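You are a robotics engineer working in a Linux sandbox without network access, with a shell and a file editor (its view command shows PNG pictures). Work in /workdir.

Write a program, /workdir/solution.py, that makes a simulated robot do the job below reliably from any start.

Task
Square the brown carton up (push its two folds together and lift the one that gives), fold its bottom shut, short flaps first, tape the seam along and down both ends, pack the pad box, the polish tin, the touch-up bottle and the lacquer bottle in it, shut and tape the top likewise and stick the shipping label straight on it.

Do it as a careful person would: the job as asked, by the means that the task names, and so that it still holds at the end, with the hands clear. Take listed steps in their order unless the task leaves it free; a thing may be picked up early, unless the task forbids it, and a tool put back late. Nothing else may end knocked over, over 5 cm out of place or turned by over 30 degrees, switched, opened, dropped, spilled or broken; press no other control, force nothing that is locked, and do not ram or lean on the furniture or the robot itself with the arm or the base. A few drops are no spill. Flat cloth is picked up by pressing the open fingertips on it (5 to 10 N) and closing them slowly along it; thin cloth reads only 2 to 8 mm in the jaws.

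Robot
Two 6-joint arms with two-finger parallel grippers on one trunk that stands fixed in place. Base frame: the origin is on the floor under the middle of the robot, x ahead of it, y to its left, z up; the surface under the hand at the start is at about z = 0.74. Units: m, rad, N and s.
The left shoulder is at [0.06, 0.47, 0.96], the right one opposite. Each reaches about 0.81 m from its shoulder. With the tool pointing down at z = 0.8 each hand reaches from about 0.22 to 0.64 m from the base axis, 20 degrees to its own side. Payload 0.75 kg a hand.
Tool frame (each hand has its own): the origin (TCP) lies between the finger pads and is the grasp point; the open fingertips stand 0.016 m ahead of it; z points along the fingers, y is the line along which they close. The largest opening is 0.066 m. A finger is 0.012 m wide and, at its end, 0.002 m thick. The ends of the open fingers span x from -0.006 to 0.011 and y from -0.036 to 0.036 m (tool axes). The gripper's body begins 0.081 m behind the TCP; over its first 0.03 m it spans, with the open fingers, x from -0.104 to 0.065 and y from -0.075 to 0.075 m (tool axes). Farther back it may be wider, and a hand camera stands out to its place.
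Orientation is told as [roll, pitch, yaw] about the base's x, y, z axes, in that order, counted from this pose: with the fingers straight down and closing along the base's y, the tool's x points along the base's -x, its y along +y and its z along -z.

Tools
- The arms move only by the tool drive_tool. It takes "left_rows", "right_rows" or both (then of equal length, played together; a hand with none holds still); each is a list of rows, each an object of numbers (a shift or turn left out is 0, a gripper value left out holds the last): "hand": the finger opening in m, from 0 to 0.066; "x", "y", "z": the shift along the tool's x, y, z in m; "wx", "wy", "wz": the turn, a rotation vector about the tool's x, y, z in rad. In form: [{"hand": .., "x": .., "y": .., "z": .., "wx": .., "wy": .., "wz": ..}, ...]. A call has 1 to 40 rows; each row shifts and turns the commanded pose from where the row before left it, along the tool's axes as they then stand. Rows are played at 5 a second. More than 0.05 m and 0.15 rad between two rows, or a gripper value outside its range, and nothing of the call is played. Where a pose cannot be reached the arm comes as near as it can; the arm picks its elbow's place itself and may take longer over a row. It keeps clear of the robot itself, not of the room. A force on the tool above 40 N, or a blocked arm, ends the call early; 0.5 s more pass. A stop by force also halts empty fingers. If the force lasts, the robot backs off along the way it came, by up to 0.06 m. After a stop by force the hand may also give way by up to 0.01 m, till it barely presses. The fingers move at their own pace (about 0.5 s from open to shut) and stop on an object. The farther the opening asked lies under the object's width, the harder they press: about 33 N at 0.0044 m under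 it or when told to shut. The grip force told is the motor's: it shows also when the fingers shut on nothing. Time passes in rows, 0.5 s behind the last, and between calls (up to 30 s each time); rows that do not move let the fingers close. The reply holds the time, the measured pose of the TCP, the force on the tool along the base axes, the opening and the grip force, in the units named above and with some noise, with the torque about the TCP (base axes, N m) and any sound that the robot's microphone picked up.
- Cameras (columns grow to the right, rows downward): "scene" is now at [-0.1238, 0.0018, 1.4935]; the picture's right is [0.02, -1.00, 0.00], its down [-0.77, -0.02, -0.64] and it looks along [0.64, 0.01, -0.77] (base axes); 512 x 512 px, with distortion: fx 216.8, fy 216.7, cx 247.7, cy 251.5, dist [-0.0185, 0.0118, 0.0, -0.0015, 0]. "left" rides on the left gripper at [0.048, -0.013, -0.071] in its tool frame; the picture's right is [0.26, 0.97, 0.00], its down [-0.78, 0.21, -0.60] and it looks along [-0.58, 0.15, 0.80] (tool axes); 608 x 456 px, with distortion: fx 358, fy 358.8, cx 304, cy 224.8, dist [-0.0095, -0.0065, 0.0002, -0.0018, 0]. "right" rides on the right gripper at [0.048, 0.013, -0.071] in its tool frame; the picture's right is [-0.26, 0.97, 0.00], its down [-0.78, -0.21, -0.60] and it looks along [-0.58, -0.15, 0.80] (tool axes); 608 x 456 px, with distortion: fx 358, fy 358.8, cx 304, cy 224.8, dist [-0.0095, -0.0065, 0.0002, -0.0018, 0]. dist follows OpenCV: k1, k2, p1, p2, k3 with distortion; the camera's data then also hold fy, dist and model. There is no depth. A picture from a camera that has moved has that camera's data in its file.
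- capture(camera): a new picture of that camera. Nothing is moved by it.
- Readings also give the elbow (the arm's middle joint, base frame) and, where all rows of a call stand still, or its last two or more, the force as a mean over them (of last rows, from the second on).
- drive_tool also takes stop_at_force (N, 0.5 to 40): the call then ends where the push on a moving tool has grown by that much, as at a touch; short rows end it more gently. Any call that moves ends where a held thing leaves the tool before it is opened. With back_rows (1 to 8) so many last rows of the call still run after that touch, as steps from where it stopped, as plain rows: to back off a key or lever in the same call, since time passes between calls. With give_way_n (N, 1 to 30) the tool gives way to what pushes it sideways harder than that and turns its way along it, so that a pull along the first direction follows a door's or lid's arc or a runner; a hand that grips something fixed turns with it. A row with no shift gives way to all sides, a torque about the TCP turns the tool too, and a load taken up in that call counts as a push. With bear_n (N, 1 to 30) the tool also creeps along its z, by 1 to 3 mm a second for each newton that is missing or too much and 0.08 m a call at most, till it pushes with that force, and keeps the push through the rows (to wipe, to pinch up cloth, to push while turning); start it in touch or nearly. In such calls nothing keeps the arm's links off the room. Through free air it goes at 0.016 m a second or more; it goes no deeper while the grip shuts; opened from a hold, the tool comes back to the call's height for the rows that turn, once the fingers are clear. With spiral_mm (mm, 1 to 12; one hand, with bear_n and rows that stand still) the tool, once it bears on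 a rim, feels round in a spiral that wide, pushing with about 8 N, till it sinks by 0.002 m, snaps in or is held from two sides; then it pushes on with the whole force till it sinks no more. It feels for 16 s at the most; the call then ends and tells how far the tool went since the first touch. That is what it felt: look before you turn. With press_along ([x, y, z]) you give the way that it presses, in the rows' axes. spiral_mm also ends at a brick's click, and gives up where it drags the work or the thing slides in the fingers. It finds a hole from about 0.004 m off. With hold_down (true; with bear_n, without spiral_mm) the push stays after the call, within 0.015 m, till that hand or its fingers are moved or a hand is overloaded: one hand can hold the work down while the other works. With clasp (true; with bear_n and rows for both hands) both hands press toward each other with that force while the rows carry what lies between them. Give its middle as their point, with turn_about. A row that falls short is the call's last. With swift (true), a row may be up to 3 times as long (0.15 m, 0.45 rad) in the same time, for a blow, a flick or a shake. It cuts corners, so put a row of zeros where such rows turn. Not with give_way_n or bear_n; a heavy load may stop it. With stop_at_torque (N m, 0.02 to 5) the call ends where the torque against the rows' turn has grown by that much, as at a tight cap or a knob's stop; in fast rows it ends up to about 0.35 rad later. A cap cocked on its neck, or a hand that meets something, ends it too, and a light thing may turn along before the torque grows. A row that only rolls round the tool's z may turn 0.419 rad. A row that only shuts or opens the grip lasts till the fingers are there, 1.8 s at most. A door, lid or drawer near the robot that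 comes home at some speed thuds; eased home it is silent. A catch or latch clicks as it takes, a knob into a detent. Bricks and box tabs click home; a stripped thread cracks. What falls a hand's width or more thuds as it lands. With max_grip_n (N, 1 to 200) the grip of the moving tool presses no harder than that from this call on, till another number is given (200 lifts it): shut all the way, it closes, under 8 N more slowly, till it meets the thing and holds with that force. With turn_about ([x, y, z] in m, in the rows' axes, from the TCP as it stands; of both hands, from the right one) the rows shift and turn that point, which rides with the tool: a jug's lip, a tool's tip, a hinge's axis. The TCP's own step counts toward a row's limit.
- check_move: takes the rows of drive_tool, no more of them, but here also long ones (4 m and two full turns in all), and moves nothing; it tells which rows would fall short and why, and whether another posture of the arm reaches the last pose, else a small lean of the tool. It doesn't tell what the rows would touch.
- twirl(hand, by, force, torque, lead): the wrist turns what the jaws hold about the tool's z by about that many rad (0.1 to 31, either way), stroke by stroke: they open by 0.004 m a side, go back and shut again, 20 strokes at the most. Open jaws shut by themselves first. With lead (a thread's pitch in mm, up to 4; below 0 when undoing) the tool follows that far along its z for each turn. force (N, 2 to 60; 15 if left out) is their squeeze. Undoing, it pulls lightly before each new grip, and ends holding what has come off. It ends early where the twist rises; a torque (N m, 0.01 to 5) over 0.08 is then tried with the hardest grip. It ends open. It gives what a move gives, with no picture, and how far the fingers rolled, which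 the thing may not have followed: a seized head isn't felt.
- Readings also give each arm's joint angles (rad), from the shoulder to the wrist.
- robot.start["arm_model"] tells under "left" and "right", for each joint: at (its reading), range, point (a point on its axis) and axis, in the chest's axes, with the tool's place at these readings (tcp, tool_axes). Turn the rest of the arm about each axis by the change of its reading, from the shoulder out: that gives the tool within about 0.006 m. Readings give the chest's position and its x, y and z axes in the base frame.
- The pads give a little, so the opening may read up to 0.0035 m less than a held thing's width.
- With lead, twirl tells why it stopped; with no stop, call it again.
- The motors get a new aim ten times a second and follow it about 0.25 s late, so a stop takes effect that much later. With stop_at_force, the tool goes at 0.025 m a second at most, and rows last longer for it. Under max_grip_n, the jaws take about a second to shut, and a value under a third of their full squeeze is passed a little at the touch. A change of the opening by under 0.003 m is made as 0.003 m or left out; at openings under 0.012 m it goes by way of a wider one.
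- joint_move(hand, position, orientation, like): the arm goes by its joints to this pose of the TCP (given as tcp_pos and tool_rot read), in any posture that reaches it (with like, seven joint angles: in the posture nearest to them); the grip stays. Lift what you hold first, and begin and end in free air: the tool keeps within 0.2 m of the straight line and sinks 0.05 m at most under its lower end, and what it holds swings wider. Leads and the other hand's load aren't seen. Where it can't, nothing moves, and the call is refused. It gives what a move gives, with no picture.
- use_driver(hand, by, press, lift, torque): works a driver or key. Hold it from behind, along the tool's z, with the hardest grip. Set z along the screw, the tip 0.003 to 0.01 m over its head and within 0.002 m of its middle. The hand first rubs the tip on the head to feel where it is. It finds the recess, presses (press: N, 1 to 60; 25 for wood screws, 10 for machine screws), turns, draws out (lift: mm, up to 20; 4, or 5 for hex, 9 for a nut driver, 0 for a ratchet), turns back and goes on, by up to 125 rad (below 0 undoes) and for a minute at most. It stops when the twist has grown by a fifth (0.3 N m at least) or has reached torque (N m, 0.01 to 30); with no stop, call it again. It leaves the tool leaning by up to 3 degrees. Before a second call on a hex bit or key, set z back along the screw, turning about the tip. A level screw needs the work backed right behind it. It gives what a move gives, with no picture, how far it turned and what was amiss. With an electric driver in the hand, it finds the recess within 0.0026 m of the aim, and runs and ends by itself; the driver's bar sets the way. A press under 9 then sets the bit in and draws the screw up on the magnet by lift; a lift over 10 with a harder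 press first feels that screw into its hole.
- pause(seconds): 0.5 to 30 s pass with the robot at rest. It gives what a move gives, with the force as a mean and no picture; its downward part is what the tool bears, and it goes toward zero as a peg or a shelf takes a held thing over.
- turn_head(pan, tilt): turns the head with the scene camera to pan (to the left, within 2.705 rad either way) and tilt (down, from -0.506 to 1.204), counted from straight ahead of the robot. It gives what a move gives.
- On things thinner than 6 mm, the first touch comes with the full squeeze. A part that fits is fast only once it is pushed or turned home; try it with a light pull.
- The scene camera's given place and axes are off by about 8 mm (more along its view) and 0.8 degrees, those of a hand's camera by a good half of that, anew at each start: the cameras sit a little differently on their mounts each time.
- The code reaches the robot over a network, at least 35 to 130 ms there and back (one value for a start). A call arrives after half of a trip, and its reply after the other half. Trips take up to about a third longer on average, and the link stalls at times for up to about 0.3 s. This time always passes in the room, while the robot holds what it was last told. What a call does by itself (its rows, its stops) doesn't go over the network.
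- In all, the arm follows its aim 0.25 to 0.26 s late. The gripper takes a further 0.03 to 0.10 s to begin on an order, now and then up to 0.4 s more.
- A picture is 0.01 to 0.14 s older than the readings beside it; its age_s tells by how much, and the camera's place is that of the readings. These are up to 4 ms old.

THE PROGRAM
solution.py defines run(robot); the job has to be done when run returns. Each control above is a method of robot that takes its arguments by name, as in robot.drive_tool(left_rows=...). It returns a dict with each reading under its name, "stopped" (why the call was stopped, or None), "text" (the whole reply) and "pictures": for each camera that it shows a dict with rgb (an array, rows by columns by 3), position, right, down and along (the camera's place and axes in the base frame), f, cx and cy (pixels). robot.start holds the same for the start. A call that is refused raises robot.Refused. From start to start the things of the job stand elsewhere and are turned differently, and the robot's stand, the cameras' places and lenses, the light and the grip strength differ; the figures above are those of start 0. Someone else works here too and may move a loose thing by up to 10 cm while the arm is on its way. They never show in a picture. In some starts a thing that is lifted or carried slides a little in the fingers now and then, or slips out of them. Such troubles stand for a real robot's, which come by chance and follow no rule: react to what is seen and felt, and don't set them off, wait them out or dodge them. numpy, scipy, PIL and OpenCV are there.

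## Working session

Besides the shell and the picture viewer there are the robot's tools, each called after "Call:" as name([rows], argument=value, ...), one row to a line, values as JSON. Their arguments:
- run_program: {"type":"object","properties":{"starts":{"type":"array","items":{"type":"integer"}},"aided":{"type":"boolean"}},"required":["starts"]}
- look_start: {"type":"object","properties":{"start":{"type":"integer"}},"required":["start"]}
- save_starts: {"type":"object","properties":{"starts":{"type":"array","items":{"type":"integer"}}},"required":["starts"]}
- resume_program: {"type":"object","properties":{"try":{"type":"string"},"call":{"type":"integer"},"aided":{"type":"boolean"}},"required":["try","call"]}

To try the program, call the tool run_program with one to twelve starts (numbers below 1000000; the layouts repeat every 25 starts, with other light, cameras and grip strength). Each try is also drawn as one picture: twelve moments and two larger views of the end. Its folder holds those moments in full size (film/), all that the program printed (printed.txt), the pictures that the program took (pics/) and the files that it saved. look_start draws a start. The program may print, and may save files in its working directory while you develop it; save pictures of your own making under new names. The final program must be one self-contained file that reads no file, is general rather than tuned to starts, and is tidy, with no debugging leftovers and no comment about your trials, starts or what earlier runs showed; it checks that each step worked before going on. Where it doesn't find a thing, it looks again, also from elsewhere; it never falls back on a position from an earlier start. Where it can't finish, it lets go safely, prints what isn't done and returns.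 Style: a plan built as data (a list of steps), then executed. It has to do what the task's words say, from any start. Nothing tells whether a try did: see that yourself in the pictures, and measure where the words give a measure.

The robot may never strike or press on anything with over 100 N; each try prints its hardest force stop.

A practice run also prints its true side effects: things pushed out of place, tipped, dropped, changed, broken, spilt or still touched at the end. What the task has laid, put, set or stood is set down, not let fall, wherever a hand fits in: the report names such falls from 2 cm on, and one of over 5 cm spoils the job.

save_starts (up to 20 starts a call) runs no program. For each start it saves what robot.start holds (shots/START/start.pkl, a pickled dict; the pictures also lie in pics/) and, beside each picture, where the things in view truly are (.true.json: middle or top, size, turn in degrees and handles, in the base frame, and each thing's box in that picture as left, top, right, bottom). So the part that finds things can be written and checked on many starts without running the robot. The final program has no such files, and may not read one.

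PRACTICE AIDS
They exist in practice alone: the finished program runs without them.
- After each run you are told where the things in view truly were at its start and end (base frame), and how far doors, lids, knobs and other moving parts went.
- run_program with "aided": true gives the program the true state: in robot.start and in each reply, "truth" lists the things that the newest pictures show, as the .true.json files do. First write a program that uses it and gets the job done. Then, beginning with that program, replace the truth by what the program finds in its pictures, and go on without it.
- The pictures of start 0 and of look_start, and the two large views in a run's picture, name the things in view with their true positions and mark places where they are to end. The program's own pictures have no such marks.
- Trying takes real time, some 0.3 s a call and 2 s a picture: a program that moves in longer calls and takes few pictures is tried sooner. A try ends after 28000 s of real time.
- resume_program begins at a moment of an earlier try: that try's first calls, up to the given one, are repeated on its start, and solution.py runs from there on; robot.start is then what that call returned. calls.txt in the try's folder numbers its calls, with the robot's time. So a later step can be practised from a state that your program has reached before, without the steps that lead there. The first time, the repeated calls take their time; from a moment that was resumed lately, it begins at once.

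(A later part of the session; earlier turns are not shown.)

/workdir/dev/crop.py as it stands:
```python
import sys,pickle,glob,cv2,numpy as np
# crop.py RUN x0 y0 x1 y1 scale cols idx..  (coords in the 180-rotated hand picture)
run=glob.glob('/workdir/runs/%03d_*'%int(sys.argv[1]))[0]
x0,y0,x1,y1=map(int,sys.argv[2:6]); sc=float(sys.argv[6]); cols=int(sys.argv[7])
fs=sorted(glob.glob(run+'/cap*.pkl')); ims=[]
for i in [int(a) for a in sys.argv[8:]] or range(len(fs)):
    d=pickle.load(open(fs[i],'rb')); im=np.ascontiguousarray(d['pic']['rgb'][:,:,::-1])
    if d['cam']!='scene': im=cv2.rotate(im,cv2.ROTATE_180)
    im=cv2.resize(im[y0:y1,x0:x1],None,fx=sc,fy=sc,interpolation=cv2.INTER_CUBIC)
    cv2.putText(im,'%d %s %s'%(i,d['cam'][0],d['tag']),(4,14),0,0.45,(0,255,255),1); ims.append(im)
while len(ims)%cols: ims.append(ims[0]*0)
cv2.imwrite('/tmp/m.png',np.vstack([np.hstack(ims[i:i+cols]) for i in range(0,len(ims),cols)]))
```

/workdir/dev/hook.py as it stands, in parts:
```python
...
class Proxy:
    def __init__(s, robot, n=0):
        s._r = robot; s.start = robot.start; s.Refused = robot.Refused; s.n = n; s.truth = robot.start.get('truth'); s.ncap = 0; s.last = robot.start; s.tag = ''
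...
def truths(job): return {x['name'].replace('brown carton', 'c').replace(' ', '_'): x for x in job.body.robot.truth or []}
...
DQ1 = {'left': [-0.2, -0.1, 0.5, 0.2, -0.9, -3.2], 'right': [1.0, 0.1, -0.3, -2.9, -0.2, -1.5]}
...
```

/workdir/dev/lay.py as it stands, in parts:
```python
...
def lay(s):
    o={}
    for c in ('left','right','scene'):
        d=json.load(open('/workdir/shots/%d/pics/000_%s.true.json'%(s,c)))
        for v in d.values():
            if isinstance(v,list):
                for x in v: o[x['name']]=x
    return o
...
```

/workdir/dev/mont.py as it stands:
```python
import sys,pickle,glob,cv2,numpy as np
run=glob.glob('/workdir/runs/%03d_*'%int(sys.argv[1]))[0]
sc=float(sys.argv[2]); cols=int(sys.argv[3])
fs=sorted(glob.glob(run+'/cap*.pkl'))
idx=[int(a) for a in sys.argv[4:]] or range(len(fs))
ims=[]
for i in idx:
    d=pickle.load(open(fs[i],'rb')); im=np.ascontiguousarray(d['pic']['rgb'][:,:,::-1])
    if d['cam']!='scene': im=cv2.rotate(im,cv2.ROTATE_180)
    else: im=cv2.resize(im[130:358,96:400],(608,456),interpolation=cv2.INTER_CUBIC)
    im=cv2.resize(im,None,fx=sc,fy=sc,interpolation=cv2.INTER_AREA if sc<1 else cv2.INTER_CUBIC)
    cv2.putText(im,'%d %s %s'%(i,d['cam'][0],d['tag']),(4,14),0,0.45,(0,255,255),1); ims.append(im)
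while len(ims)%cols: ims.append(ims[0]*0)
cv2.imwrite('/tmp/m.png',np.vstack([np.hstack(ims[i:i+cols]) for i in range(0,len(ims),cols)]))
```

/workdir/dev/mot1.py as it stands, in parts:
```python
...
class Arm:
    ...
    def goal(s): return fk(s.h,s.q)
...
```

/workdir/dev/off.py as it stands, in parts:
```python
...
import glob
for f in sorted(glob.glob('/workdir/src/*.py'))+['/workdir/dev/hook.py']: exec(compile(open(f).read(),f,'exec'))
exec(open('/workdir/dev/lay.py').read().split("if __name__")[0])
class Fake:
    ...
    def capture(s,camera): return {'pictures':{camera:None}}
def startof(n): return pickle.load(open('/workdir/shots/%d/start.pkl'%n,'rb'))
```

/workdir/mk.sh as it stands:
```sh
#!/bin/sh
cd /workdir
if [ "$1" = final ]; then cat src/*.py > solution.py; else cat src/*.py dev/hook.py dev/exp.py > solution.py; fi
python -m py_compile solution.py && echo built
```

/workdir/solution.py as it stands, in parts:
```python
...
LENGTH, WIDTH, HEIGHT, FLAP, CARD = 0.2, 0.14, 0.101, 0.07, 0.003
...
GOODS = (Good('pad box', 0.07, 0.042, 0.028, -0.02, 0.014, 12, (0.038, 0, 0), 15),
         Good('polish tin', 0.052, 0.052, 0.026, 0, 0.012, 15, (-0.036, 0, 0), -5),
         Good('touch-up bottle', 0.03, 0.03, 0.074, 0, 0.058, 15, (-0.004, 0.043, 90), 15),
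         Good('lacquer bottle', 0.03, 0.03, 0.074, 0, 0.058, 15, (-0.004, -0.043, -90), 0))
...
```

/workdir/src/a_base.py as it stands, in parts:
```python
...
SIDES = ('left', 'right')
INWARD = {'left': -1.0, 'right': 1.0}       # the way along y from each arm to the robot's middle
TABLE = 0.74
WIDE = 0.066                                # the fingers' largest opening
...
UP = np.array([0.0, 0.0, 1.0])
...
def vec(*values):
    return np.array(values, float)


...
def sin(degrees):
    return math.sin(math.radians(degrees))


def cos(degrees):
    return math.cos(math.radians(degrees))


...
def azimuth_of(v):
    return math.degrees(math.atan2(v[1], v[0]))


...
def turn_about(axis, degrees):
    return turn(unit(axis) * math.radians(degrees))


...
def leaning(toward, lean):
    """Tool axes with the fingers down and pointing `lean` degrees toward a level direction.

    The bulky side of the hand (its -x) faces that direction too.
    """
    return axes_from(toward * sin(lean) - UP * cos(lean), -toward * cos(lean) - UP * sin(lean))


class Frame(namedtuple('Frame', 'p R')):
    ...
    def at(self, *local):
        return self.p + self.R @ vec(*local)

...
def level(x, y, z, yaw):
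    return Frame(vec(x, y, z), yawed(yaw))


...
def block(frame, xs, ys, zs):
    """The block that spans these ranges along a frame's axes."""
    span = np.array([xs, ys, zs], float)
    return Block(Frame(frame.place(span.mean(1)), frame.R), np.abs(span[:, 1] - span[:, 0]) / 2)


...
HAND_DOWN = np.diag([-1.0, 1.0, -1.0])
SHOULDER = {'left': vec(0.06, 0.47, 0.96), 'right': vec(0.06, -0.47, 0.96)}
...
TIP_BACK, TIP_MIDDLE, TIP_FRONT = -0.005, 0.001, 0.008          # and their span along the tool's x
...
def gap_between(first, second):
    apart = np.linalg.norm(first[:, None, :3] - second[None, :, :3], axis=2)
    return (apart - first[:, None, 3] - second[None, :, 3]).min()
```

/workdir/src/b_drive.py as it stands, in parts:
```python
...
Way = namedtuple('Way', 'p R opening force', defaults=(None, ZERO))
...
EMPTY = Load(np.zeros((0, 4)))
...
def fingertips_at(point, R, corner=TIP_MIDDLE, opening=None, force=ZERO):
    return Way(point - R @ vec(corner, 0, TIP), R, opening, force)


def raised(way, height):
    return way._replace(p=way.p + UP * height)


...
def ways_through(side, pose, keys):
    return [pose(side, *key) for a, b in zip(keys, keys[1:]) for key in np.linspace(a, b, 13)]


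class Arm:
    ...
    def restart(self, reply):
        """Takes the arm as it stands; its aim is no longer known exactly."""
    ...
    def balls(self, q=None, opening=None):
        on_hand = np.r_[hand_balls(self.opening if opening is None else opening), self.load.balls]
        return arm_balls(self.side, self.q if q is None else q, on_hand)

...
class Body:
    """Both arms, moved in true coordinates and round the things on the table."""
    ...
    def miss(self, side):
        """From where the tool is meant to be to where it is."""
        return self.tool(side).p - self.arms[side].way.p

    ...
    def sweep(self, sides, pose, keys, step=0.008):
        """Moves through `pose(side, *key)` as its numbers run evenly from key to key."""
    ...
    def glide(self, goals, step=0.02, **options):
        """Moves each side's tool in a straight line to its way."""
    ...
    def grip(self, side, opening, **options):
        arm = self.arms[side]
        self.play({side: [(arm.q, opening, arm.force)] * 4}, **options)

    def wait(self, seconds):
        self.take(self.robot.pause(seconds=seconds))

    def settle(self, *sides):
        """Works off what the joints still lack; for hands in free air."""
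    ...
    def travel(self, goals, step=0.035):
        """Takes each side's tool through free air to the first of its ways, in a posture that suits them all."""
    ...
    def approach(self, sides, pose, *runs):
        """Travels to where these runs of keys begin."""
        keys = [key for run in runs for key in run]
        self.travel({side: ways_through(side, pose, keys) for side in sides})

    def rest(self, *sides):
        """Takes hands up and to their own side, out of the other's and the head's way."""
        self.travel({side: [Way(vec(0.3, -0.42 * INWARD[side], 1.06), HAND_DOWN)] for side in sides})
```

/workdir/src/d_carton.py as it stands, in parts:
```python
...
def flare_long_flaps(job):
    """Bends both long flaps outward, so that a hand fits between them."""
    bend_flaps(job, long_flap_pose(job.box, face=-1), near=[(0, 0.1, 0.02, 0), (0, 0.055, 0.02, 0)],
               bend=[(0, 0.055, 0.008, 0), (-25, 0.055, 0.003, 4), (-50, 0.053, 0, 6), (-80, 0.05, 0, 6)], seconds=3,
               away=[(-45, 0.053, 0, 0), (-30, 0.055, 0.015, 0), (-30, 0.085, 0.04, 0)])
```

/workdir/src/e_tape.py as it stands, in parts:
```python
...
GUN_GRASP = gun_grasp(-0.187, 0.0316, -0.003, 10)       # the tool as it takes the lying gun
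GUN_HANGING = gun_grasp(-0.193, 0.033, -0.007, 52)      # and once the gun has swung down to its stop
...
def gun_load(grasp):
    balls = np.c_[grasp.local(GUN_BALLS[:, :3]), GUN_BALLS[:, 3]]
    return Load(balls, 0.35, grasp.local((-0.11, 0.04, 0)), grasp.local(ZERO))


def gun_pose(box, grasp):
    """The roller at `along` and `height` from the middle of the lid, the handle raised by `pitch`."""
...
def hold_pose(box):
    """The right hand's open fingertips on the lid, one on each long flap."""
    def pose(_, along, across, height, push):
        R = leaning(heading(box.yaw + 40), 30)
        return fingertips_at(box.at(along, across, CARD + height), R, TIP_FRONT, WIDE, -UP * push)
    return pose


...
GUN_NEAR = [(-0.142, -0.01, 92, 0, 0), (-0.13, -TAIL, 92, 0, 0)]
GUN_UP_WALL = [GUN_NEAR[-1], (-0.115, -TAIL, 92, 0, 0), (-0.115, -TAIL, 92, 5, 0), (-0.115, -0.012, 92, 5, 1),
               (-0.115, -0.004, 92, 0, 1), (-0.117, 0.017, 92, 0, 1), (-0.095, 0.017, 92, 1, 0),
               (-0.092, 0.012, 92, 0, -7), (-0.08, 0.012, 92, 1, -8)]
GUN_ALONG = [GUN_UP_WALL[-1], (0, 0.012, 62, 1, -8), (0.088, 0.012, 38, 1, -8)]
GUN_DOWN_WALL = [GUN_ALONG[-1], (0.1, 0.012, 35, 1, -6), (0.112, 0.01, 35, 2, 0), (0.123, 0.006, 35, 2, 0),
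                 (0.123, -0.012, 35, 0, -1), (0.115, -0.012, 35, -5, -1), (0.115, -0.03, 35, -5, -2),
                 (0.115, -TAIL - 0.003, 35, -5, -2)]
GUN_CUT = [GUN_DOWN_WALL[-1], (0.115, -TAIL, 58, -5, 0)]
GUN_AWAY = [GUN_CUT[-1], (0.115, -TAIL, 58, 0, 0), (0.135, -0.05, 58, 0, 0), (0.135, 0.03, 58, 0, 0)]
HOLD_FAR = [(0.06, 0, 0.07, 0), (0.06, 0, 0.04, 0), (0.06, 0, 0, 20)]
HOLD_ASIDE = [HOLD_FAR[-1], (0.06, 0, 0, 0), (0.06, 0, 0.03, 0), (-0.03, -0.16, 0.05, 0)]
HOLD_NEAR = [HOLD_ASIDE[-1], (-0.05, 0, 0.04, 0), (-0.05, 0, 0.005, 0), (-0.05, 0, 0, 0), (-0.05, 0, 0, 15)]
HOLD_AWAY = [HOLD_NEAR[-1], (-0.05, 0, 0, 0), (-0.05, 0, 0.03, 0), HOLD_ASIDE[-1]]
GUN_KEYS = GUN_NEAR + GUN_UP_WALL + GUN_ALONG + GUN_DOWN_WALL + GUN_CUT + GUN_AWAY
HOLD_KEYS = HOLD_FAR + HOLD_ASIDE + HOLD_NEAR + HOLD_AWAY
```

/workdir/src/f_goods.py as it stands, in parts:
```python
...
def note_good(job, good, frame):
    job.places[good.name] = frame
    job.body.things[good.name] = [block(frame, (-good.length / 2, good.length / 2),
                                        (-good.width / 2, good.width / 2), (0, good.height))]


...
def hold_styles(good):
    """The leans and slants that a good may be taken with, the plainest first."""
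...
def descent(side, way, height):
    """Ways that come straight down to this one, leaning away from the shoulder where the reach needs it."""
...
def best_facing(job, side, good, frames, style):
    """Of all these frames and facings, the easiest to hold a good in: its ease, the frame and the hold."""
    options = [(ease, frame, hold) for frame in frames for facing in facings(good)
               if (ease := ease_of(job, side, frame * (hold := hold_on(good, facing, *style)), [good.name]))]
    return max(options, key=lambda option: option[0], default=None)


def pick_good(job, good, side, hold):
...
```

```bash
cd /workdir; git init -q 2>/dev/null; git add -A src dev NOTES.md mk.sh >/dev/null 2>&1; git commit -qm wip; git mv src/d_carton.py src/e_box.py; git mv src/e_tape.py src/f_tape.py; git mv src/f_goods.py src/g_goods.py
sed -i '/job.note(/d' src/e_box.py src/g_goods.py; sed -i 's/(-80, 0.05, 0, 6)/(-72, 0.05, 0, 6)/' src/e_box.py
cat > src/d_flat.py <<'E'
# ---------------------------------------------------------------- the flat carton
# Its frame lies on the table under the middle of its lowest wall, with x along the folds and y toward the left fold.

SQUARING_PLACE = level(0.36, -0.04, TABLE, 0)


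def lay_carton(job, flat, angle=2):
    """Notes where the carton lies, and how far it is opened."""
    job.flat = flat
    shift = WIDTH * cos(angle)
    job.body.things['carton'] = [block(flat, (-HEIGHT / 2 - FLAP, HEIGHT / 2 + FLAP),
                                       (-LENGTH / 2 - max(shift, 0) - CARD, LENGTH / 2 - min(shift, 0) + CARD),
                                       (0, WIDTH * sin(angle) + 2 * CARD))]


def drag_way(side, x, y, yaw, height, push):
    """The open fingertips on top of the flat carton."""
    flat = level(x, y, TABLE, yaw)
    spot = flat.at(0, 0.04, 0.008 + height) if side == 'left' else flat.at(0, -0.17, 0.011 + height)
    return fingertips_at(spot, leaning(INWARD[side] * flat.R[:, 1], 20), TIP_FRONT, WIDE, -UP * push)


def drag_carton(job, goal):
    here, there = ((*frame.p[:2], frame.yaw) for frame in (job.flat, goal))
    keys = [(*here, 0.05, 0), (*here, 0.01, 0), (*here, 0, 0), (*here, 0, 7),
            (*there, 0, 7), (*there, 0, 0), (*there, 0.01, 0), (*there, 0.04, 0)]
    job.body.approach(SIDES, drag_way, keys)
    job.body.sweep(SIDES, drag_way, keys)


def fold_pose(flat, table_errors):
    """The left hand's open fingers along the left fold, and one finger of the right behind the other fold.

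    The carton is opened by `angle`. The hands stand off by `gap` and `rise`, and push with `share` of their force.
    """
    def pose(side, angle, gap, rise, share):
        def by_angle(*values):
            return np.interp(angle, (2, 10, 20, 30, 45, 60, 80, 95, 110, 125, 135), values)

        inward, lift = INWARD[side] * flat.R[:, 1], rise + table_errors[side]
        push = share * by_angle(22, 19, 10, 7, 5.5, 4.5, 3, 1.7, 0.4, 0, 0)
        if side == 'left':
            lean = np.interp(angle, (25, 70), (20, 47))
            point = flat.at(0, LENGTH / 2 + CARD + gap, lift + 0.012 * sin(lean) - 0.001)
            return fingertips_at(point, leaning(inward, lean), TIP_BACK, WIDE, inward * push)
        fold = flat.at(0, -LENGTH / 2 - WIDTH * cos(angle), CARD + WIDTH * sin(angle))
        outside = gap + by_angle(3, 3, 3, 3, 3, 3, 3, 3, 5, 7.6, 8.5) / 1000
        below = by_angle(-0.5, -0.5, -0.5, -0.5, 0, 2, 5.7, 5.7, 5.7, 5.7, 4.2) / 1000
        R = flat.R @ turn_about((1, 0, 0), by_angle(22, 22, 20, 18, 15, 13, 12, 12, 14, 17, 23)) @ HAND_DOWN
        down = share * by_angle(0.3, 1.3, 1.5, 1.5, 2, 3, 7, 7, 7, 5.5, 4.6)
        point = fold - inward * outside + UP * (lift - below) + R[:, 1] * 0.025
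        return fingertips_at(point, R, opening=0.05, force=inward * push - UP * down)
    return pose


def feel_table(job, flat):
    """Sets both hands' fingertips on the table beside the folds; returns how high each hand finds it."""
    body, pose = job.body, fold_pose(flat, dict.fromkeys(SIDES, 0.0))

    def lowered(side, height):
        return pose(side, 2, 0.015, height - (0.0075 if side == 'right' else -0.001), 0)

    body.travel({side: ways_through(side, pose, [(2, 0.015, 0.05, 0), (2, 0, 0, 0), (80, 0, 0, 0)]) for side in SIDES})
    body.sweep(SIDES, pose, [(2, 0.015, 0.05, 0), (2, 0.015, 0.012, 0)])
    body.settle(*SIDES)
    body.sweep(SIDES, lowered, [(0.01,), (-0.004,)], step=0.003)
    errors = {side: body.miss(side)[2] - 0.004 for side in SIDES}
    print('table', errors)
    body.sweep(SIDES, lowered, [(-0.004,), (0.008,)], step=0.003)
    return errors


def open_carton(job):
    """Pushes the folds together, lifts the right one over and holds it beyond square, so that it springs back to square."""
    body = job.body
    pose = fold_pose(job.flat, feel_table(job, job.flat))
    body.glide({side: pose(side, 2, 0.012, 0.002 * (side == 'left'), 0) for side in SIDES}, step=0.003)
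    body.glide({side: pose(side, 2, 0, 0.002 * (side == 'left'), 0) for side in SIDES}, step=0.003)
    body.sweep(SIDES, pose, [(2, 0, 0, 0), (2, 0, 0, 0.1), (2, 0, 0, 1)])
    body.sweep(SIDES, pose, [(2, 0, 0, 1), (10, 0, 0, 1)], step=0.003)
    body.sweep(SIDES, pose, [(10, 0, 0, 1), (30, 0, 0, 1)], step=0.006)
    body.sweep(SIDES, pose, [(30, 0, 0, 1), (60, 0, 0, 1)], step=0.007)
    body.sweep(SIDES, pose, [(60, 0, 0, 1), (82, 0, 0, 1)], step=0.007)
    body.sweep(['left'], pose, [(82, 0, 0, 1), (82, 0, 0, 0), (82, 0.02, 0.015, 0), (82, 0.12, 0.08, 0)], step=0.015)
    body.sweep(['right'], pose, [(82, 0, 0, 1), (135, 0, 0, 1)], step=0.007)
    body.wait(25)
    body.sweep(['right'], pose, [(135, 0, 0, 1), (110, 0, 0, 0.6), (95, 0.002, 0.002, 0), (70, 0.01, 0.012, 0),
                                 (70, 0.03, 0.06, 0)], step=0.007)


def stand_carton_up(job):
    """Rolls the squared carton onto its top flaps."""
    flat = job.flat
    x, y, _ = SQUARING_PLACE.p
    roll_box(job, (*flat.p[:2], 0.84, flat.yaw + 90, 10), (x + 0.027, y, 0.86, 90, 100), 0.93)


E
python - <<'E'
s=open('/workdir/src/f_tape.py').read().rstrip()+'''


def note_gun(job, gun):
    job.gun = gun
    job.body.things['gun'] = [block(gun, (-0.16, 0.013), (-0.013, 0.114), (-0.029, 0.029)),
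                              block(gun, (-0.296, -0.16), (0.02, 0.043), (-0.029, 0.016))]


def take_gun(job):
    """Takes the gun by its handle, gently at first so that it swings down to its stop as it is lifted."""
    body = job.body
    way = Way(*(job.gun * GUN_GRASP), 0.05)
    body.travel({'left': [raised(way, 0.08), way, raised(way, 0.26)]})
    body.glide({'left': raised(way, 0.03)})
    body.settle('left')
    body.glide({'left': way}, step=0.008)
    body.grip('left', 0.0, max_grip_n=12)
    body.wait(1)
    del body.things['gun']
    body.shift('left', UP * 0.16, step=0.008)
    body.wait(1)
    body.grip('left', 0.0, max_grip_n=200)
    body.arms['left'].load, body.arms['left'].opening = gun_load(GUN_HANGING), 0.02
    body.shift('left', UP * 0.08)
    return GUN_HANGING


def put_gun_back(job):
    body = job.body
    way = Way(*(job.gun * GUN_GRASP))
    body.travel({'left': [raised(way, 0.22), way]}, step=0.025)
    body.glide({'left': raised(way, 0.145)}, step=0.015)
    body.arms['left'].load = EMPTY
    body.grip('left', 0.0, max_grip_n=12)
    body.glide({'left': raised(way, 0.002)}, step=0.008)
    body.grip('left', 0.05, max_grip_n=200)
    body.shift('left', UP * 0.08, step=0.015)
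    note_gun(job, job.gun)


def lay_tape(job, grasp):
    """One strip: up the near end wall, along the seam and down the far one, while the right hand holds the lid."""
    body = job.body
    gun, hold = gun_pose(job.box, grasp), hold_pose(job.box)
    body.approach(['left'], gun, GUN_KEYS)
    body.sweep(['left'], gun, GUN_NEAR)
    body.settle('left')
    body.approach(['right'], hold, HOLD_KEYS)
    body.sweep(['right'], hold, HOLD_FAR, step=0.005)
    body.sweep(['left'], gun, GUN_UP_WALL, step=0.005)
    body.sweep(['right'], hold, HOLD_ASIDE, step=0.015)
    body.sweep(['left'], gun, GUN_ALONG, step=0.006)
    body.sweep(['right'], hold, HOLD_NEAR, step=0.012)
    body.sweep(['left'], gun, GUN_DOWN_WALL, step=0.005)
    body.sweep(['left'], gun, GUN_CUT, step=0.006)
    body.sweep(['left'], gun, GUN_AWAY)
    body.sweep(['right'], hold, HOLD_AWAY, step=0.015)


'''
open('/workdir/src/f_tape.py','w').write(s)
s=open('/workdir/dev/hook.py').read()
s+='''
JOB = [None]; LOG = [True]
def _wrap(name):
    f = getattr(Body, name)
    def g(self, *a, **k):
        r = f(self, *a, **k)
        if LOG[0] and JOB[0] is not None:
            import inspect
            tt(JOB[0], inspect.stack()[1].function + (' ' + ','.join('%.3g' % v for v in a[2][-1]) if name == 'sweep' else ' wait') + ' ' + ''.join(x[0] for x in self.sounds[-9:]), getattr(JOB[0], 'cur', ()))
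        return r
    setattr(Body, name, g)
_wrap('sweep'); _wrap('wait')
def true_thing(job, name):
    t = truths(job).get(name.replace(' ', '_'))
    if t is None:
        job.body.rest(*SIDES); job.body.robot.capture(camera='scene'); t = truths(job)[name.replace(' ', '_')]
    return t
def true_good(job, g): t = true_thing(job, g.name); note_good(job, g, level(*t['centre'][:2], t['foot_top_z'][0], t['yaw']))
def true_flat(job, angle=2): t = true_thing(job, 'c'); lay_carton(job, level(*t['centre'][:2], TABLE, t['yaw'] + 90), angle)
def true_gun(job): t = true_thing(job, 'red tape gun'); note_gun(job, level(*t['centre'], t['yaw']) * level(.1415, -.0505, 0, 0))
'''
open('/workdir/dev/hook.py','w').write(s)
E
cat > dev/exp.py <<'E'
class J: pass
PACK = {'pad box': ((0.038, 0, 0), (15, -0.02)), 'polish tin': ((-0.036, 0, 0), (-5,)), 'touch-up bottle': ((-0.004, 0.043, 90), (15,)), 'lacquer bottle': ((-0.004, -0.043, -90), (0,))}
PARK = {'pad box': (.46, -.5), 'polish tin': (.46, -.63), 'touch-up bottle': (.33, -.74), 'lacquer bottle': (.33, -.6)}
def run(robot):
    job = J(); b = job.body = Body(Proxy(robot)); JOB[0] = job; job.places = {}; job.cur = ()
    for s in SIDES: a = b.arms[s]; a.offset = np.radians(DQ1[s]); a.restart(b.reply)
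    b.rest(*SIDES); tt(job)
    for g in GOODS: true_good(job, g)
    true_flat(job); true_gun(job)
    b.things['feeder'] = [block(level(.576 + .038, .24, TABLE, 0), (-.083, .06), (-.06, .06), (0, .076))]
    side = 'right'
    for g in (GOODS[1], GOODS[2], GOODS[3], GOODS[0]):
        job.cur = [g.name.replace(' ', '_')]
        for style in hold_styles(g):
            got = best_facing(job, side, g, [job.places[g.name]], style)
            if got: break
        _, fr, hold = got; print(g.name, style)
        b.travel({side: descent(side, Way(*(fr * hold), WIDE), 0.09)}); tt(job, 'pre', cam=side)
        pick_good(job, g, side, hold); tt(job, 'held', cam=side)
        spot = vec(*PARK[g.name]); az = azimuth_of(spot - SHOULDER[side][:2])
        to = level(*spot, TABLE, az - azimuth_of(-hold.R[:, 0]))
        set_good(job, g, side, hold, to, 0.06); tt(job, 'parked', job.cur, cam=side); true_good(job, g)
    job.cur = (); save(job, 'parked')
    drag_carton(job, SQUARING_PLACE); true_flat(job); save(job, 'dragged')
    open_carton(job); true_flat(job, 90); save(job, 'open')
    stand_carton_up(job); save(job, 'stands')
E
cat > dev/dry.py <<'E'
# dry run of dev/exp.py on the fake robot (start 1)
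exec(open('/workdir/dev/off.py').read()); exec(open('/workdir/dev/exp.py').read())
import sys
F=Fake(startof(1)); _load=load
def load(robot,run,call):
    job=_load(F,run,call); F.__init__(job.body.reply); job.body.robot=F
    for h in SIDES: F.T[h]=job.body.arms[h].aim
    return job
Proxy=lambda r:F
def tt(job,tag='',*a,**k):
    if '-v' in sys.argv: print('%4d'%F.t,tag,*[np.round(job.body.arms[h].q,2) for h in SIDES],'gap %.3f'%gap_between(*[job.body.arms[h].balls() for h in SIDES]))
save=lambda job,n: print('save',n,F.t)
o=lay(1); POS={g.name:level(*o[g.name]['centre'][:2],TABLE,o[g.name]['yaw']) for g in GOODS}
true_thing=lambda job,n: o['brown carton' if n=='c' else n]
def true_good(job,g): note_good(job,g,POS[g.name] if g.name in MOVED or g.name not in job.places else job.places[g.name])
MOVED=set(); _sg=set_good
def set_good(job,g,side,hold,to,h): POS[g.name]=to; MOVED.add(g.name); _sg(job,g,side,hold,to,h)
_dc=drag_carton
def drag_carton(job,goal): _dc(job,goal); o['brown carton']=dict(centre=goal.p,yaw=goal.yaw-90)
LAST=[None]
def true_box(job,z,near): return level(*LAST[0].p[:2],z,near)
_sb=slide_box
def slide_box(job,goal): _sb(job,goal); LAST[0]=goal
_rb=roll_box
def roll_box(job,a,b,h): _rb(job,a,b,h); LAST[0]=SQUARING_PLACE
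run(None); print(F.t)
E
python dev/dry.py -v
```

```text
bash: git: command not found
bash: git: command not found
bash: git: command not found
bash: git: command not found
sed: can't read src/e_box.py: No such file or directory
sed: can't read src/g_goods.py: No such file or directory
sed: can't read src/e_box.py: No such file or directory
Traceback (most recent call last):
  File "<stdin>", line 1, in <module>
FileNotFoundError: [Errno 2] No such file or directory: '/workdir/src/f_tape.py'
Traceback (most recent call last):
  File "/workdir/dev/dry.py", line 26, in <module>
    run(None); print(F.t)
    ~~~^^^^^^
  File "<string>", line 5, in run
NameError: name 'JOB' is not defined. Did you mean: 'job'?
```

```bash
cd /workdir; mv src/f_goods.py src/g_goods.py; mv src/e_tape.py src/f_tape.py; mv src/d_carton.py src/e_box.py
sed -i '/job.note(/d' src/e_box.py src/g_goods.py; sed -i 's/(-80, 0.05, 0, 6)/(-72, 0.05, 0, 6)/' src/e_box.py
cat >> src/f_tape.py <<'E'
def note_gun(job, gun):
    job.gun = gun
    job.body.things['gun'] = [block(gun, (-0.16, 0.013), (-0.013, 0.114), (-0.029, 0.029)),
                              block(gun, (-0.296, -0.16), (0.02, 0.043), (-0.029, 0.016))]


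def take_gun(job):
    """Takes the gun by its handle, gently at first so that it swings down to its stop as it is lifted."""
    body = job.body
    way = Way(*(job.gun * GUN_GRASP), 0.05)
    body.travel({'left': [raised(way, 0.08), way, raised(way, 0.26)]})
    body.glide({'left': raised(way, 0.03)})
    body.settle('left')
    body.glide({'left': way}, step=0.008)
    body.grip('left', 0.0, max_grip_n=12)
    body.wait(1)
    del body.things['gun']
    body.shift('left', UP * 0.16, step=0.008)
    body.wait(1)
    body.grip('left', 0.0, max_grip_n=200)
    body.arms['left'].load, body.arms['left'].opening = gun_load(GUN_HANGING), 0.02
    body.shift('left', UP * 0.08)
    return GUN_HANGING


def put_gun_back(job):
    body = job.body
    way = Way(*(job.gun * GUN_GRASP))
    body.travel({'left': [raised(way, 0.22), way]}, step=0.025)
    body.glide({'left': raised(way, 0.145)}, step=0.015)
    body.arms['left'].load = EMPTY
    body.grip('left', 0.0, max_grip_n=12)
    body.glide({'left': raised(way, 0.002)}, step=0.008)
    body.grip('left', 0.05, max_grip_n=200)
    body.shift('left', UP * 0.08, step=0.015)
    note_gun(job, job.gun)


def lay_tape(job, grasp):
    """One strip: up the near end wall, along the seam and down the far one, while the right hand holds the lid."""
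    body = job.body
    gun, hold = gun_pose(job.box, grasp), hold_pose(job.box)
    body.approach(['left'], gun, GUN_KEYS)
    body.sweep(['left'], gun, GUN_NEAR)
    body.settle('left')
    body.approach(['right'], hold, HOLD_KEYS)
    body.sweep(['right'], hold, HOLD_FAR, step=0.005)
    body.sweep(['left'], gun, GUN_UP_WALL, step=0.005)
    body.sweep(['right'], hold, HOLD_ASIDE, step=0.015)
    body.sweep(['left'], gun, GUN_ALONG, step=0.006)
    body.sweep(['right'], hold, HOLD_NEAR, step=0.012)
    body.sweep(['left'], gun, GUN_DOWN_WALL, step=0.005)
    body.sweep(['left'], gun, GUN_CUT, step=0.006)
    body.sweep(['left'], gun, GUN_AWAY)
    body.sweep(['right'], hold, HOLD_AWAY, step=0.015)


E
cat >> dev/hook.py <<'E'
JOB = [None]; LOG = [True]
def _wrap(name):
    f = getattr(Body, name)
    def g(self, *a, **k):
        r = f(self, *a, **k)
        if LOG[0] and JOB[0] is not None:
            import sys
            tt(JOB[0], sys._getframe(1).f_code.co_name + (' ' + ','.join('%.3g' % v for v in a[2][-1]) if name == 'sweep' else ' wait') + ' ' + ''.join(x[0] for x in self.sounds[-9:]), getattr(JOB[0], 'cur', ()))
        return r
    setattr(Body, name, g)
_wrap('sweep'); _wrap('wait')
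def true_thing(job, name):
    t = truths(job).get(name.replace(' ', '_'))
    if t is None:
        job.body.rest(*SIDES); job.body.robot.capture(camera='scene'); t = truths(job)[name.replace(' ', '_')]
    return t
def true_good(job, g): t = true_thing(job, g.name); note_good(job, g, level(*t['centre'][:2], t['foot_top_z'][0], t['yaw']))
def true_flat(job, angle=2): t = true_thing(job, 'c'); lay_carton(job, level(*t['centre'][:2], TABLE, t['yaw'] + 90), angle)
def true_gun(job): t = true_thing(job, 'red tape gun'); note_gun(job, level(*t['centre'], t['yaw']) * level(.1415, -.0505, 0, 0))
E
python dev/dry.py -v
```

```text
   5  [ 0.21 -0.38  1.95 -0.    1.57  0.21] [ 0.21 -0.38  1.95  0.    1.57  0.21] gap 0.676
polish tin (10,)
   7 pre [ 0.21 -0.38  1.95 -0.    1.57  0.21] [ 0.56  0.35  1.81 -0.02  0.8   0.11] gap 0.547
  15 pick_good wait  [ 0.21 -0.38  1.95 -0.    1.57  0.21] [ 0.56  0.55  1.86 -0.03  0.56  0.12] gap 0.579
held 0.0 [0.0005 0.0018 0.0003]
  17 held [ 0.21 -0.38  1.95 -0.    1.57  0.21] [ 0.56  0.41  1.84 -0.02  0.72  0.11] gap 0.556
  29 parked [ 0.21 -0.38  1.95 -0.    1.57  0.21] [-0.38  0.37  1.89 -0.    0.7   0.  ] gap 0.812
touch-up bottle (10,)
  32 pre [ 0.21 -0.38  1.95 -0.    1.57  0.21] [ 0.31  0.67  1.09 -0.01  1.2   0.05] gap 0.638
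  40 pick_good wait  [ 0.21 -0.38  1.95 -0.    1.57  0.21] [ 0.31  0.78  1.2  -0.01  0.98  0.05] gap 0.660
held 0.0 [0.001  0.0017 0.0003]
  42 held [ 0.21 -0.38  1.95 -0.    1.57  0.21] [ 0.31  0.7   1.14 -0.01  1.12  0.05] gap 0.644
  56 parked [ 0.21 -0.38  1.95 -0.    1.57  0.21] [-0.79  0.15  2.05 -0.    0.77  0.  ] gap 0.825
lacquer bottle (10,)
  61 pre [ 0.21 -0.38  1.95 -0.    1.57  0.21] [ 0.46  0.97  0.54 -0.02  1.46  0.1 ] gap 0.553
  68 pick_good wait  [ 0.21 -0.38  1.95 -0.    1.57  0.21] [ 0.46  1.01  0.76 -0.02  1.2   0.1 ] gap 0.578
held 0.0 [0.0008 0.002  0.0003]
  71 held [ 0.21 -0.38  1.95 -0.    1.57  0.21] [ 0.46  0.96  0.65 -0.02  1.36  0.1 ] gap 0.560
  84 parked [ 0.21 -0.38  1.95 -0.    1.57  0.21] [-0.45 -0.09  2.35 -0.    0.7   0.  ] gap 0.801
pad box (50, -0.025, 0, 0)
  90 pre [ 0.21 -0.38  1.95 -0.    1.57  0.21] [ 0.76  1.    0.86  0.09  0.41 -0.11] gap 0.399
  98 pick_good wait  [ 0.21 -0.38  1.95 -0.    1.57  0.21] [ 0.76  1.18  0.82  0.13  0.27 -0.16] gap 0.436
held 0.0 [0.0006 0.0052 0.0064]
 100 held [ 0.21 -0.38  1.95 -0.    1.57  0.21] [ 0.76  1.05  0.86  0.1   0.35 -0.12] gap 0.410
 114 parked [ 0.21 -0.38  1.95 -0.    1.57  0.21] [-0.07  0.21  2.61  0.   -0.55 -0.  ] gap 0.779
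save parked 114.60000000000002
 128 drag_carton 0.36,-0.04,0,0.04,0  [ 0.93  0.73  1.37  0.29  0.78 -0.82] [ 0.57  0.35  2.07  0.54  0.6  -1.43] gap 0.062
save dragged 128.60000000000002
 133 feel_table 2,0.015,0.012,0  [ 0.81  0.62  1.74  0.45  0.57 -1.12] [ 0.36  0.35  2.22  0.73  0.55 -0.26] gap 0.256
 137 feel_table -0.004  [ 0.81  0.65  1.74  0.48  0.54 -1.15] [ 0.36  0.42  2.22  0.82  0.5  -0.36] gap 0.256
table {'left': np.float64(-0.0026114059309955105), 'right': np.float64(-0.003614675049082746)}
 138 feel_table 0.008  [ 0.81  0.63  1.74  0.46  0.56 -1.13] [ 0.36  0.38  2.22  0.77  0.53 -0.31] gap 0.256
 143 open_carton 2,0,0,1  [ 0.83  0.68  1.69  0.45  0.56 -1.1 ] [ 0.41  0.41  2.2   0.78  0.51 -0.28] gap 0.226
 145 open_carton 10,0,0,1  [ 0.83  0.68  1.69  0.45  0.56 -1.1 ] [ 0.41  0.35  2.19  0.71  0.55 -0.19] gap 0.225
 148 open_carton 30,0,0,1  [ 0.81  0.67  1.72  0.57  0.52 -1.22] [0.5  0.25 2.12 0.45 0.68 0.16] gap 0.212
 151 open_carton 60,0,0,1  [ 0.72  0.68  1.89  1.47  0.52 -2.17] [0.66 0.24 1.91 0.24 0.87 0.52] gap 0.204
 153 open_carton 82,0,0,1  [ 0.69  0.7   1.92  1.69  0.61 -2.41] [0.76 0.31 1.74 0.19 0.95 0.66] gap 0.171
 156 open_carton 82,0.12,0.08,0  [ 0.4   0.36  2.21  1.37  0.76 -2.32] [0.76 0.31 1.74 0.19 0.95 0.66] gap 0.271
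 160 open_carton 135,0,0,1  [ 0.4   0.36  2.21  1.37  0.76 -2.32] [0.87 0.54 1.53 0.36 0.79 0.65] gap 0.182
 185 open_carton wait  [ 0.4   0.36  2.21  1.37  0.76 -2.32] [0.87 0.54 1.53 0.36 0.79 0.65] gap 0.182
 192 open_carton 70,0.03,0.06,0  [ 0.4   0.36  2.21  1.37  0.76 -2.32] [0.65 0.12 1.81 0.2  1.08 0.56] gap 0.340
save open 192.20000000000005
 204 roll_box 0.36,-0.04,0.93,90,10,0,5  [ 0.56  0.46  2.07 -1.18 -1.16  0.75] [ 0.35  0.39  2.21 -1.35 -1.3   0.71] gap 0.207
 208 roll_box 0.387,-0.04,0.93,90,100,0,5  [ 0.53  0.57  1.99 -1.1  -1.28  2.26] [ 0.33  0.51  2.13 -1.27 -1.4   2.22] gap 0.206
 213 roll_box 0.387,-0.04,0.89,90,100,0.035,0  [ 0.45  0.66  2.04 -1.15 -1.37  2.15] [ 0.23  0.62  2.14 -1.34 -1.48  2.11] gap 0.276
save stands 213.60000000000005
213.60000000000005
```

```bash
cd /workdir; ./mk.sh
```

```text
built
```

Call:
run_program(starts=[1], aided=true)

```text
start 1: the program ran to its end; ended at 231 s after 122 calls; force stops 0; side effects: none; picture: runs/059_start1/film.png
truly, at the start (base frame, m): brown carton middle [0.363, 0.145, 0.742], turned -90.0 degrees; pad box middle [0.604, 0.056, 0.754], turned 46.0 degrees; brown carton inside top [0.318, 0.145, 0.813], turned -90.0 degrees; polish tin middle [0.437, -0.235, 0.753], turned 12.0 degrees; touch-up bottle middle [0.598, -0.302, 0.777], turned -30.0 degrees; lacquer bottle middle [0.612, -0.198, 0.777], turned -174.0 degrees; shipping label middle [0.576, 0.24, 0.815], turned -90.0 degrees; brown carton back wall middle [0.363, 0.005, 0.751], turned to 178.0 degrees (shut 90.0, open 0.0); brown carton back bottom flap middle [0.277, 0.005, 0.751], turned to 0.0 degrees (shut 90.0, open 0.0); brown carton left bottom flap middle [0.28, 0.175, 0.748], turned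 to 0.0 degrees (shut 90.0, open 0.0); brown carton back top flap middle [0.449, 0.005, 0.751], turned to 0.0 degrees (shut 90.0, open 0.0); brown carton left wall middle [0.363, 0.175, 0.748], turned to 2.0 degrees (shut 90.0, open 0.0); brown carton front bottom flap middle [0.277, 0.145, 0.742], turned to 0.0 degrees (shut 90.0, open 0.0); brown carton left top flap middle [0.445, 0.175, 0.748], turned to 0.0 degrees (shut 90.0, open 0.0); brown carton front top flap middle [0.449, 0.145, 0.742], turned to 0.0 degrees (shut 90.0, open 0.0); red tape gun middle [0.406, 0.384, 0.769], turned 2.0 degrees
truly, at the end (base frame, m): brown carton middle [0.291, -0.04, 0.861], turned -88.0 degrees; pad box middle [0.459, -0.499, 0.754], turned -4.0 degrees; brown carton inside top [0.362, -0.038, 0.906], turned -88.0 degrees; polish tin middle [0.457, -0.63, 0.753], turned -36.0 degrees; touch-up bottle middle [0.328, -0.739, 0.777], turned -93.0 degrees; lacquer bottle middle [0.332, -0.597, 0.777], turned 140.0 degrees; shipping label middle [0.576, 0.24, 0.815], turned -90.0 degrees; brown carton right wall middle [0.366, -0.143, 0.861], turned to 87.3 degrees (shut 90.0, open 0.0); brown carton left wall middle [0.359, 0.061, 0.861], turned to 87.3 degrees (shut 90.0, open 0.0); brown carton left bottom flap middle [0.359, 0.061, 0.944], turned to 0.0 degrees (shut 90.0, open 0.0); brown carton right bottom flap middle [0.366, -0.143, 0.944], turned to 0.0 degrees (shut 90.0, open 0.0); brown carton right top flap middle [0.366, -0.143, 0.779], turned to 0.0 degrees (shut 90.0, open 0.0); brown carton left top flap middle [0.359, 0.061, 0.779], turned to 0.0 degrees (shut 90.0, open 0.0); brown carton back wall middle [0.434, -0.041, 0.861], turned to 92.7 degrees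 (shut 90.0, open 0.0); brown carton back bottom flap middle [0.434, -0.041, 0.948], turned to 0.0 degrees (shut 90.0, open 0.0); brown carton front bottom flap middle [0.291, -0.04, 0.948], turned to 0.2 degrees (shut 90.0, open 0.0)
truly, parts that move: brown carton back wall turns from 90 (shut) to 0 (open) degrees: 178 at the start, 45 to 178 on the way, 92.7 at the end; brown carton back bottom flap turns from 90 (shut) to 0 (open) degrees: 0 at the start, 0 to 0 on the way, 0 at the end; brown carton left bottom flap turns from 90 (shut) to 0 (open) degrees: 0 at the start, 0 to 0 on the way, 0 at the end; brown carton back top flap turns from 90 (shut) to 0 (open) degrees: 0 at the start, 0 to 1.1 on the way, 1.1 at the end; brown carton left wall turns from 90 (shut) to 0 (open) degrees: 2 at the start, 2 to 135 on the way, 87.3 at the end; brown carton front bottom flap turns from 90 (shut) to 0 (open) degrees: 0 at the start, 0 to 0.2 on the way, 0.2 at the end; brown carton left top flap turns from 90 (shut) to 0 (open) degrees: 0 at the start, 0 to 0 on the way, 0 at the end; brown carton front top flap turns from 90 (shut) to 0 (open) degrees: 0 at the start, -0.2 to 0.1 on the way, -0.2 at the end
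0.363, 0.145, 0.742] y-90 t0 | miss [-2  1  1] [ 2 -2 -1]
  T#82 parked lw=2 in [0.318, 0.145, 0.813] y-90 c [0.363, 0.145, 0.742] y-90 t0 pad_box [0.459, -0.499, 0.754] y-4 t0 | miss [-2  1  1] [ 1 -2  0]
== saved at call 82 t=126 parked
  T#86 drag_carton 0.36,-0.04,0,0.04,0  lw=2 in [0.323, -0.025, 0.813] y-89 c [0.368, -0.025, 0.742] y-89 t0 | miss [ 1 -1  1] [ 1 -2  1]
== saved at call 86 t=140 dragged
  T#89 feel_table 2,0.015,0.012,0  lw=2 in [0.323, -0.025, 0.813] y-89 c [0.368, -0.025, 0.742] y-89 t0 | miss [0 1 0] [3 0 1]
  T#93 feel_table -0.004  lw=2 in [0.323, -0.025, 0.813] y-89 c [0.368, -0.025, 0.742] y-89 t0 | miss [0 1 4] [0 0 5]
table {'left': np.float64(-0.0004761132453422433), 'right': np.float64(0.0005415686020330303)}
  T#95 feel_table 0.008  lw=2 in [0.323, -0.025, 0.813] y-89 c [0.368, -0.025, 0.742] y-89 t0 | miss [0 1 0] [-2 -1 -1]
  T#99 open_carton 2,0,0,1  lw=2 in [0.325, -0.028, 0.815] y-90 c [0.369, -0.027, 0.743] y-90 t1 | miss [ 1 -6  2] [-3  3  0]
  T#101 open_carton 10,0,0,1  lw=9 in [0.323, -0.028, 0.814] y-90 c [0.368, -0.027, 0.743] y-90 t1 | miss [ 0 -7  2] [-5  1 -2]
  T#103 open_carton 30,0,0,1  lw=24 in [0.324, -0.026, 0.817] y-89 c [0.368, -0.027, 0.745] y-89 t1 | miss [-1 -6  2] [ 0 -5 -3]
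  T#105 open_carton 60,0,0,1  lw=57 in [0.323, -0.026, 0.816] y-89 c [0.367, -0.023, 0.744] y-89 t1 | miss [-2 -2  2] [-1 -3 -2]
  T#107 open_carton 82,0,0,1  lw=81 in [0.324, -0.026, 0.817] y-89 c [0.368, -0.023, 0.745] y-89 t2 | miss [-2 -1  2] [-1 -2  6]
  T#109 open_carton 82,0.12,0.08,0  lw=79 in [0.324, -0.023, 0.813] y-89 c [0.368, -0.022, 0.742] y-89 t0 | miss [-3 -2  2] [-1 -1  6]
  T#111 open_carton 135,0,0,1  lw=135 rw=135 in [0.328, -0.033, 0.813] y-88 c [0.373, -0.032, 0.742] y-88 t0 | miss [-4 -1  2] [2 1 8]
  T#113 open_carton wait  lw=135 rw=135 in [0.328, -0.032, 0.813] y-88 c [0.373, -0.031, 0.742] y-88 t0 | miss [-4 -1  4] [3 1 7]
  T#115 open_carton 70,0.03,0.06,0  lw=81 in [0.323, -0.047, 0.813] y-88 c [0.368, -0.046, 0.742] y-88 t0 | miss [-4 -1  4] [-2 -1 -2]
== saved at call 115 t=208 open
  T#118 roll_box 0.368,-0.046,0.93,92,10,0,5  lw=86 c [0.368, -0.041, 0.831] y-89 t1 | miss [ 1  1 -2] [ 1 -2  0]
  T#120 roll_box 0.387,-0.04,0.93,90,100,0,5  lw=86 rw=86 c [0.291, -0.042, 0.926] y-87 t90 | miss [ 0 -1 -3] [ 7 -5 -3]
  T#122 roll_box 0.387,-0.04,0.89,90,100,0.035,0  lw=87 rw=87 in [0.362, -0.038, 0.906] y-88 c [0.291, -0.04, 0.861] y-88 t90 | miss [-1 -1  0] [2 0 0]
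== saved at call 122 t=231 stands
```

```bash
cd /workdir; grep -v "^  T" runs/059_start1/printed.txt | head -30; grep parked runs/059_start1/printed.txt | cut -c60-200; python - <<'E'
import glob,pickle
for i,f in enumerate(sorted(glob.glob('/workdir/runs/059_start1/cap*.pkl'))):
    d=pickle.load(open(f,'rb')); print(i,d['cam'][0],d['tag'][:22],end=' | ')
E
python dev/mont.py 59 0.6 4 1 3 4 5 7 8 9 11 12 13 15 16
```

```text
polish tin (10,)
held 0.0511 [ 0.0004 -0.0018 -0.0001]
touch-up bottle (10,)
held 0.0283 [-0.0001  0.0012 -0.0027]
lacquer bottle (10,)
held 0.0283 [-0.0002  0.0005 -0.0039]
pad box (50, -0.025, 0, 0)
held 0.0408 [ 0.002  -0.0009 -0.0002]
== saved at call 82 t=126 parked
== saved at call 86 t=140 dragged
table {'left': np.float64(-0.0004761132453422433), 'right': np.float64(0.0005415686020330303)}
== saved at call 115 t=208 open
== saved at call 122 t=231 stands
0.145, 0.742] y-90 t0 polish_tin [0.457, -0.63, 0.753] y-36 t0 | miss [-2  1  1] [-2 -1  1]
0.145, 0.742] y-90 t0 touch-up_bottle [0.328, -0.739, 0.777] y-93 t0 | miss [-2  1  1] [-1  2  0]
0.145, 0.742] y-90 t0 lacquer_bottle [0.332, -0.597, 0.777] y140 t0 | miss [-2  1  1] [ 2  1 -2]
0.145, 0.742] y-90 t0 pad_box [0.459, -0.499, 0.754] y-4 t0 | miss [-2  1  1] [ 1 -2  0]

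0 s  | 1 r pre | 2 s pick_good wait  | 3 r held | 4 r parked | 5 r pre | 6 s pick_good wait  | 7 r held | 8 r parked | 9 r pre | 10 s pick_good wait  | 11 r held | 12 r parked | 13 r pre | 14 s pick_good wait  | 15 r held | 16 r parked | 17 s drag_carton 0.36,-0.04 | 18 s feel_table 2,0.015,0.0 | 19 s feel_table -0.004  | 20 s feel_table 0.008  | 21 s open_carton 2,0,0,1  | 22 s open_carton 10,0,0,1  | 23 s open_carton 30,0,0,1  | 24 s open_carton 60,0,0,1  | 25 s open_carton 82,0,0,1  | 26 s open_carton 82,0.12,0. | 27 s open_carton 135,0,0,1  | 28 s open_carton wait  | 29 s open_carton 70,0.03,0. | 30 s roll_box 0.368,-0.046, | 31 s roll_box 0.387,-0.04,0 | 32 s roll_box 0.387,-0.04,0 | 
```

View /tmp/m.png

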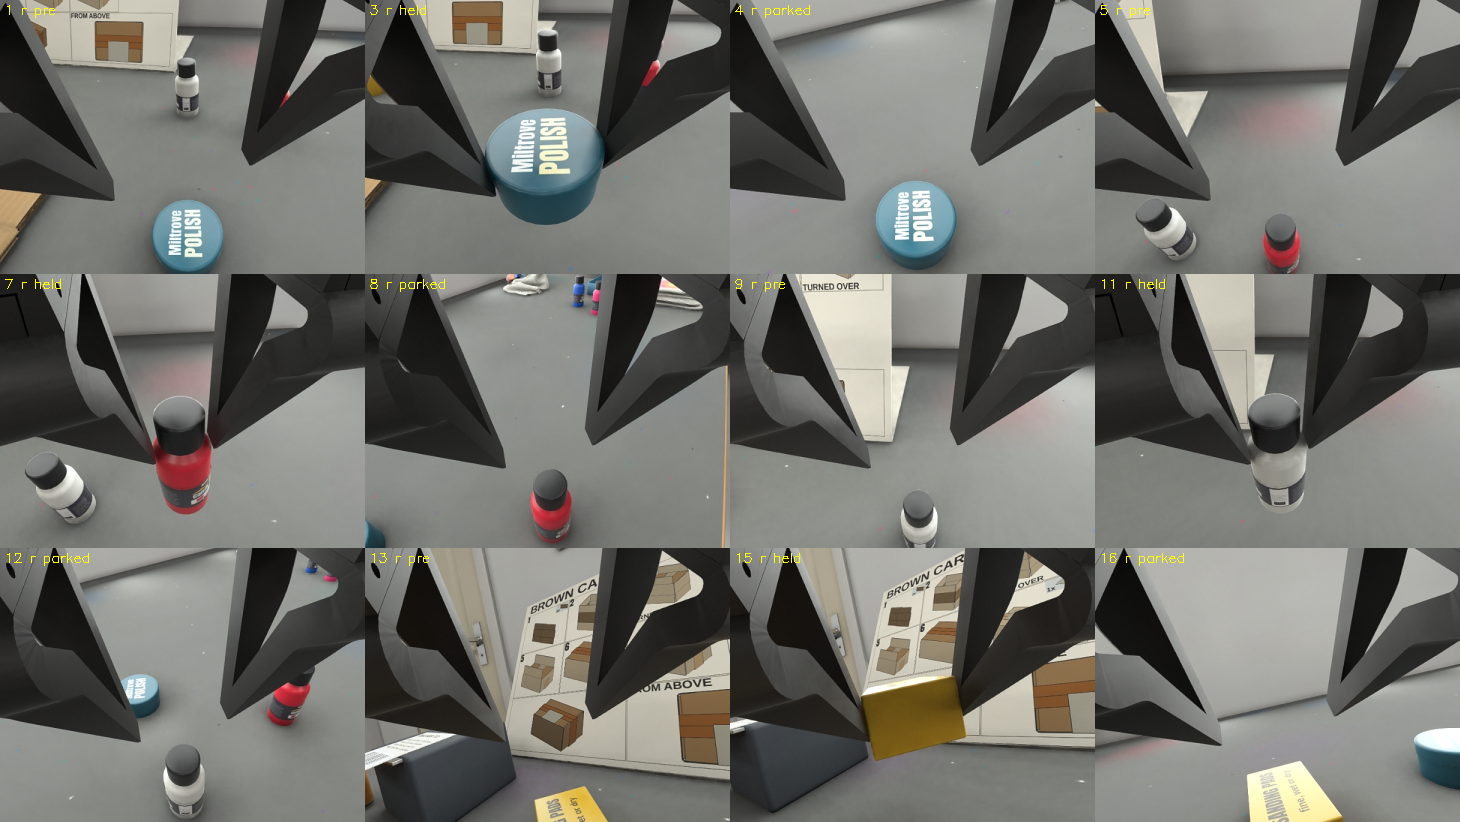

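```bash
cd /workdir; cat > /tmp/c.py <<'E'
import sys,pickle,glob,cv2,numpy as np
run=glob.glob('/workdir/runs/%03d_*'%int(sys.argv[1]))[0]; fs=sorted(glob.glob(run+'/cap*.pkl'))
x0,y0,x1,y1=map(int,sys.argv[2:6]); sc=float(sys.argv[6]); cols=int(sys.argv[7]); ims=[]
for i in map(int,sys.argv[8:]):
    d=pickle.load(open(fs[i],'rb')); im=np.ascontiguousarray(d['pic']['rgb'][:,:,::-1])
    im=cv2.resize(im[y0:y1,x0:x1],None,fx=sc,fy=sc,interpolation=cv2.INTER_CUBIC); im=(255*(im/255.)**.7).astype(np.uint8)
    cv2.putText(im,'%d %s'%(i,d['tag']),(4,14),0,0.45,(0,255,255),1); ims.append(im)
while len(ims)%cols: ims.append(ims[0]*0)
cv2.imwrite('/tmp/m.png',np.vstack([np.hstack(ims[i:i+cols]) for i in range(0,len(ims),cols)]))
E
python dev/crop.py 59 200 215 340 315 3 3 23 24 25 26 27 29; ls runs/059_start1/film
```

```text
00_0s.png
01_17s.png
02_42s.png
03_58s.png
04_84s.png
05_110s.png
06_140s.png
07_152s.png
08_166s.png
09_176s.png
10_222s.png
11_231s.png
```

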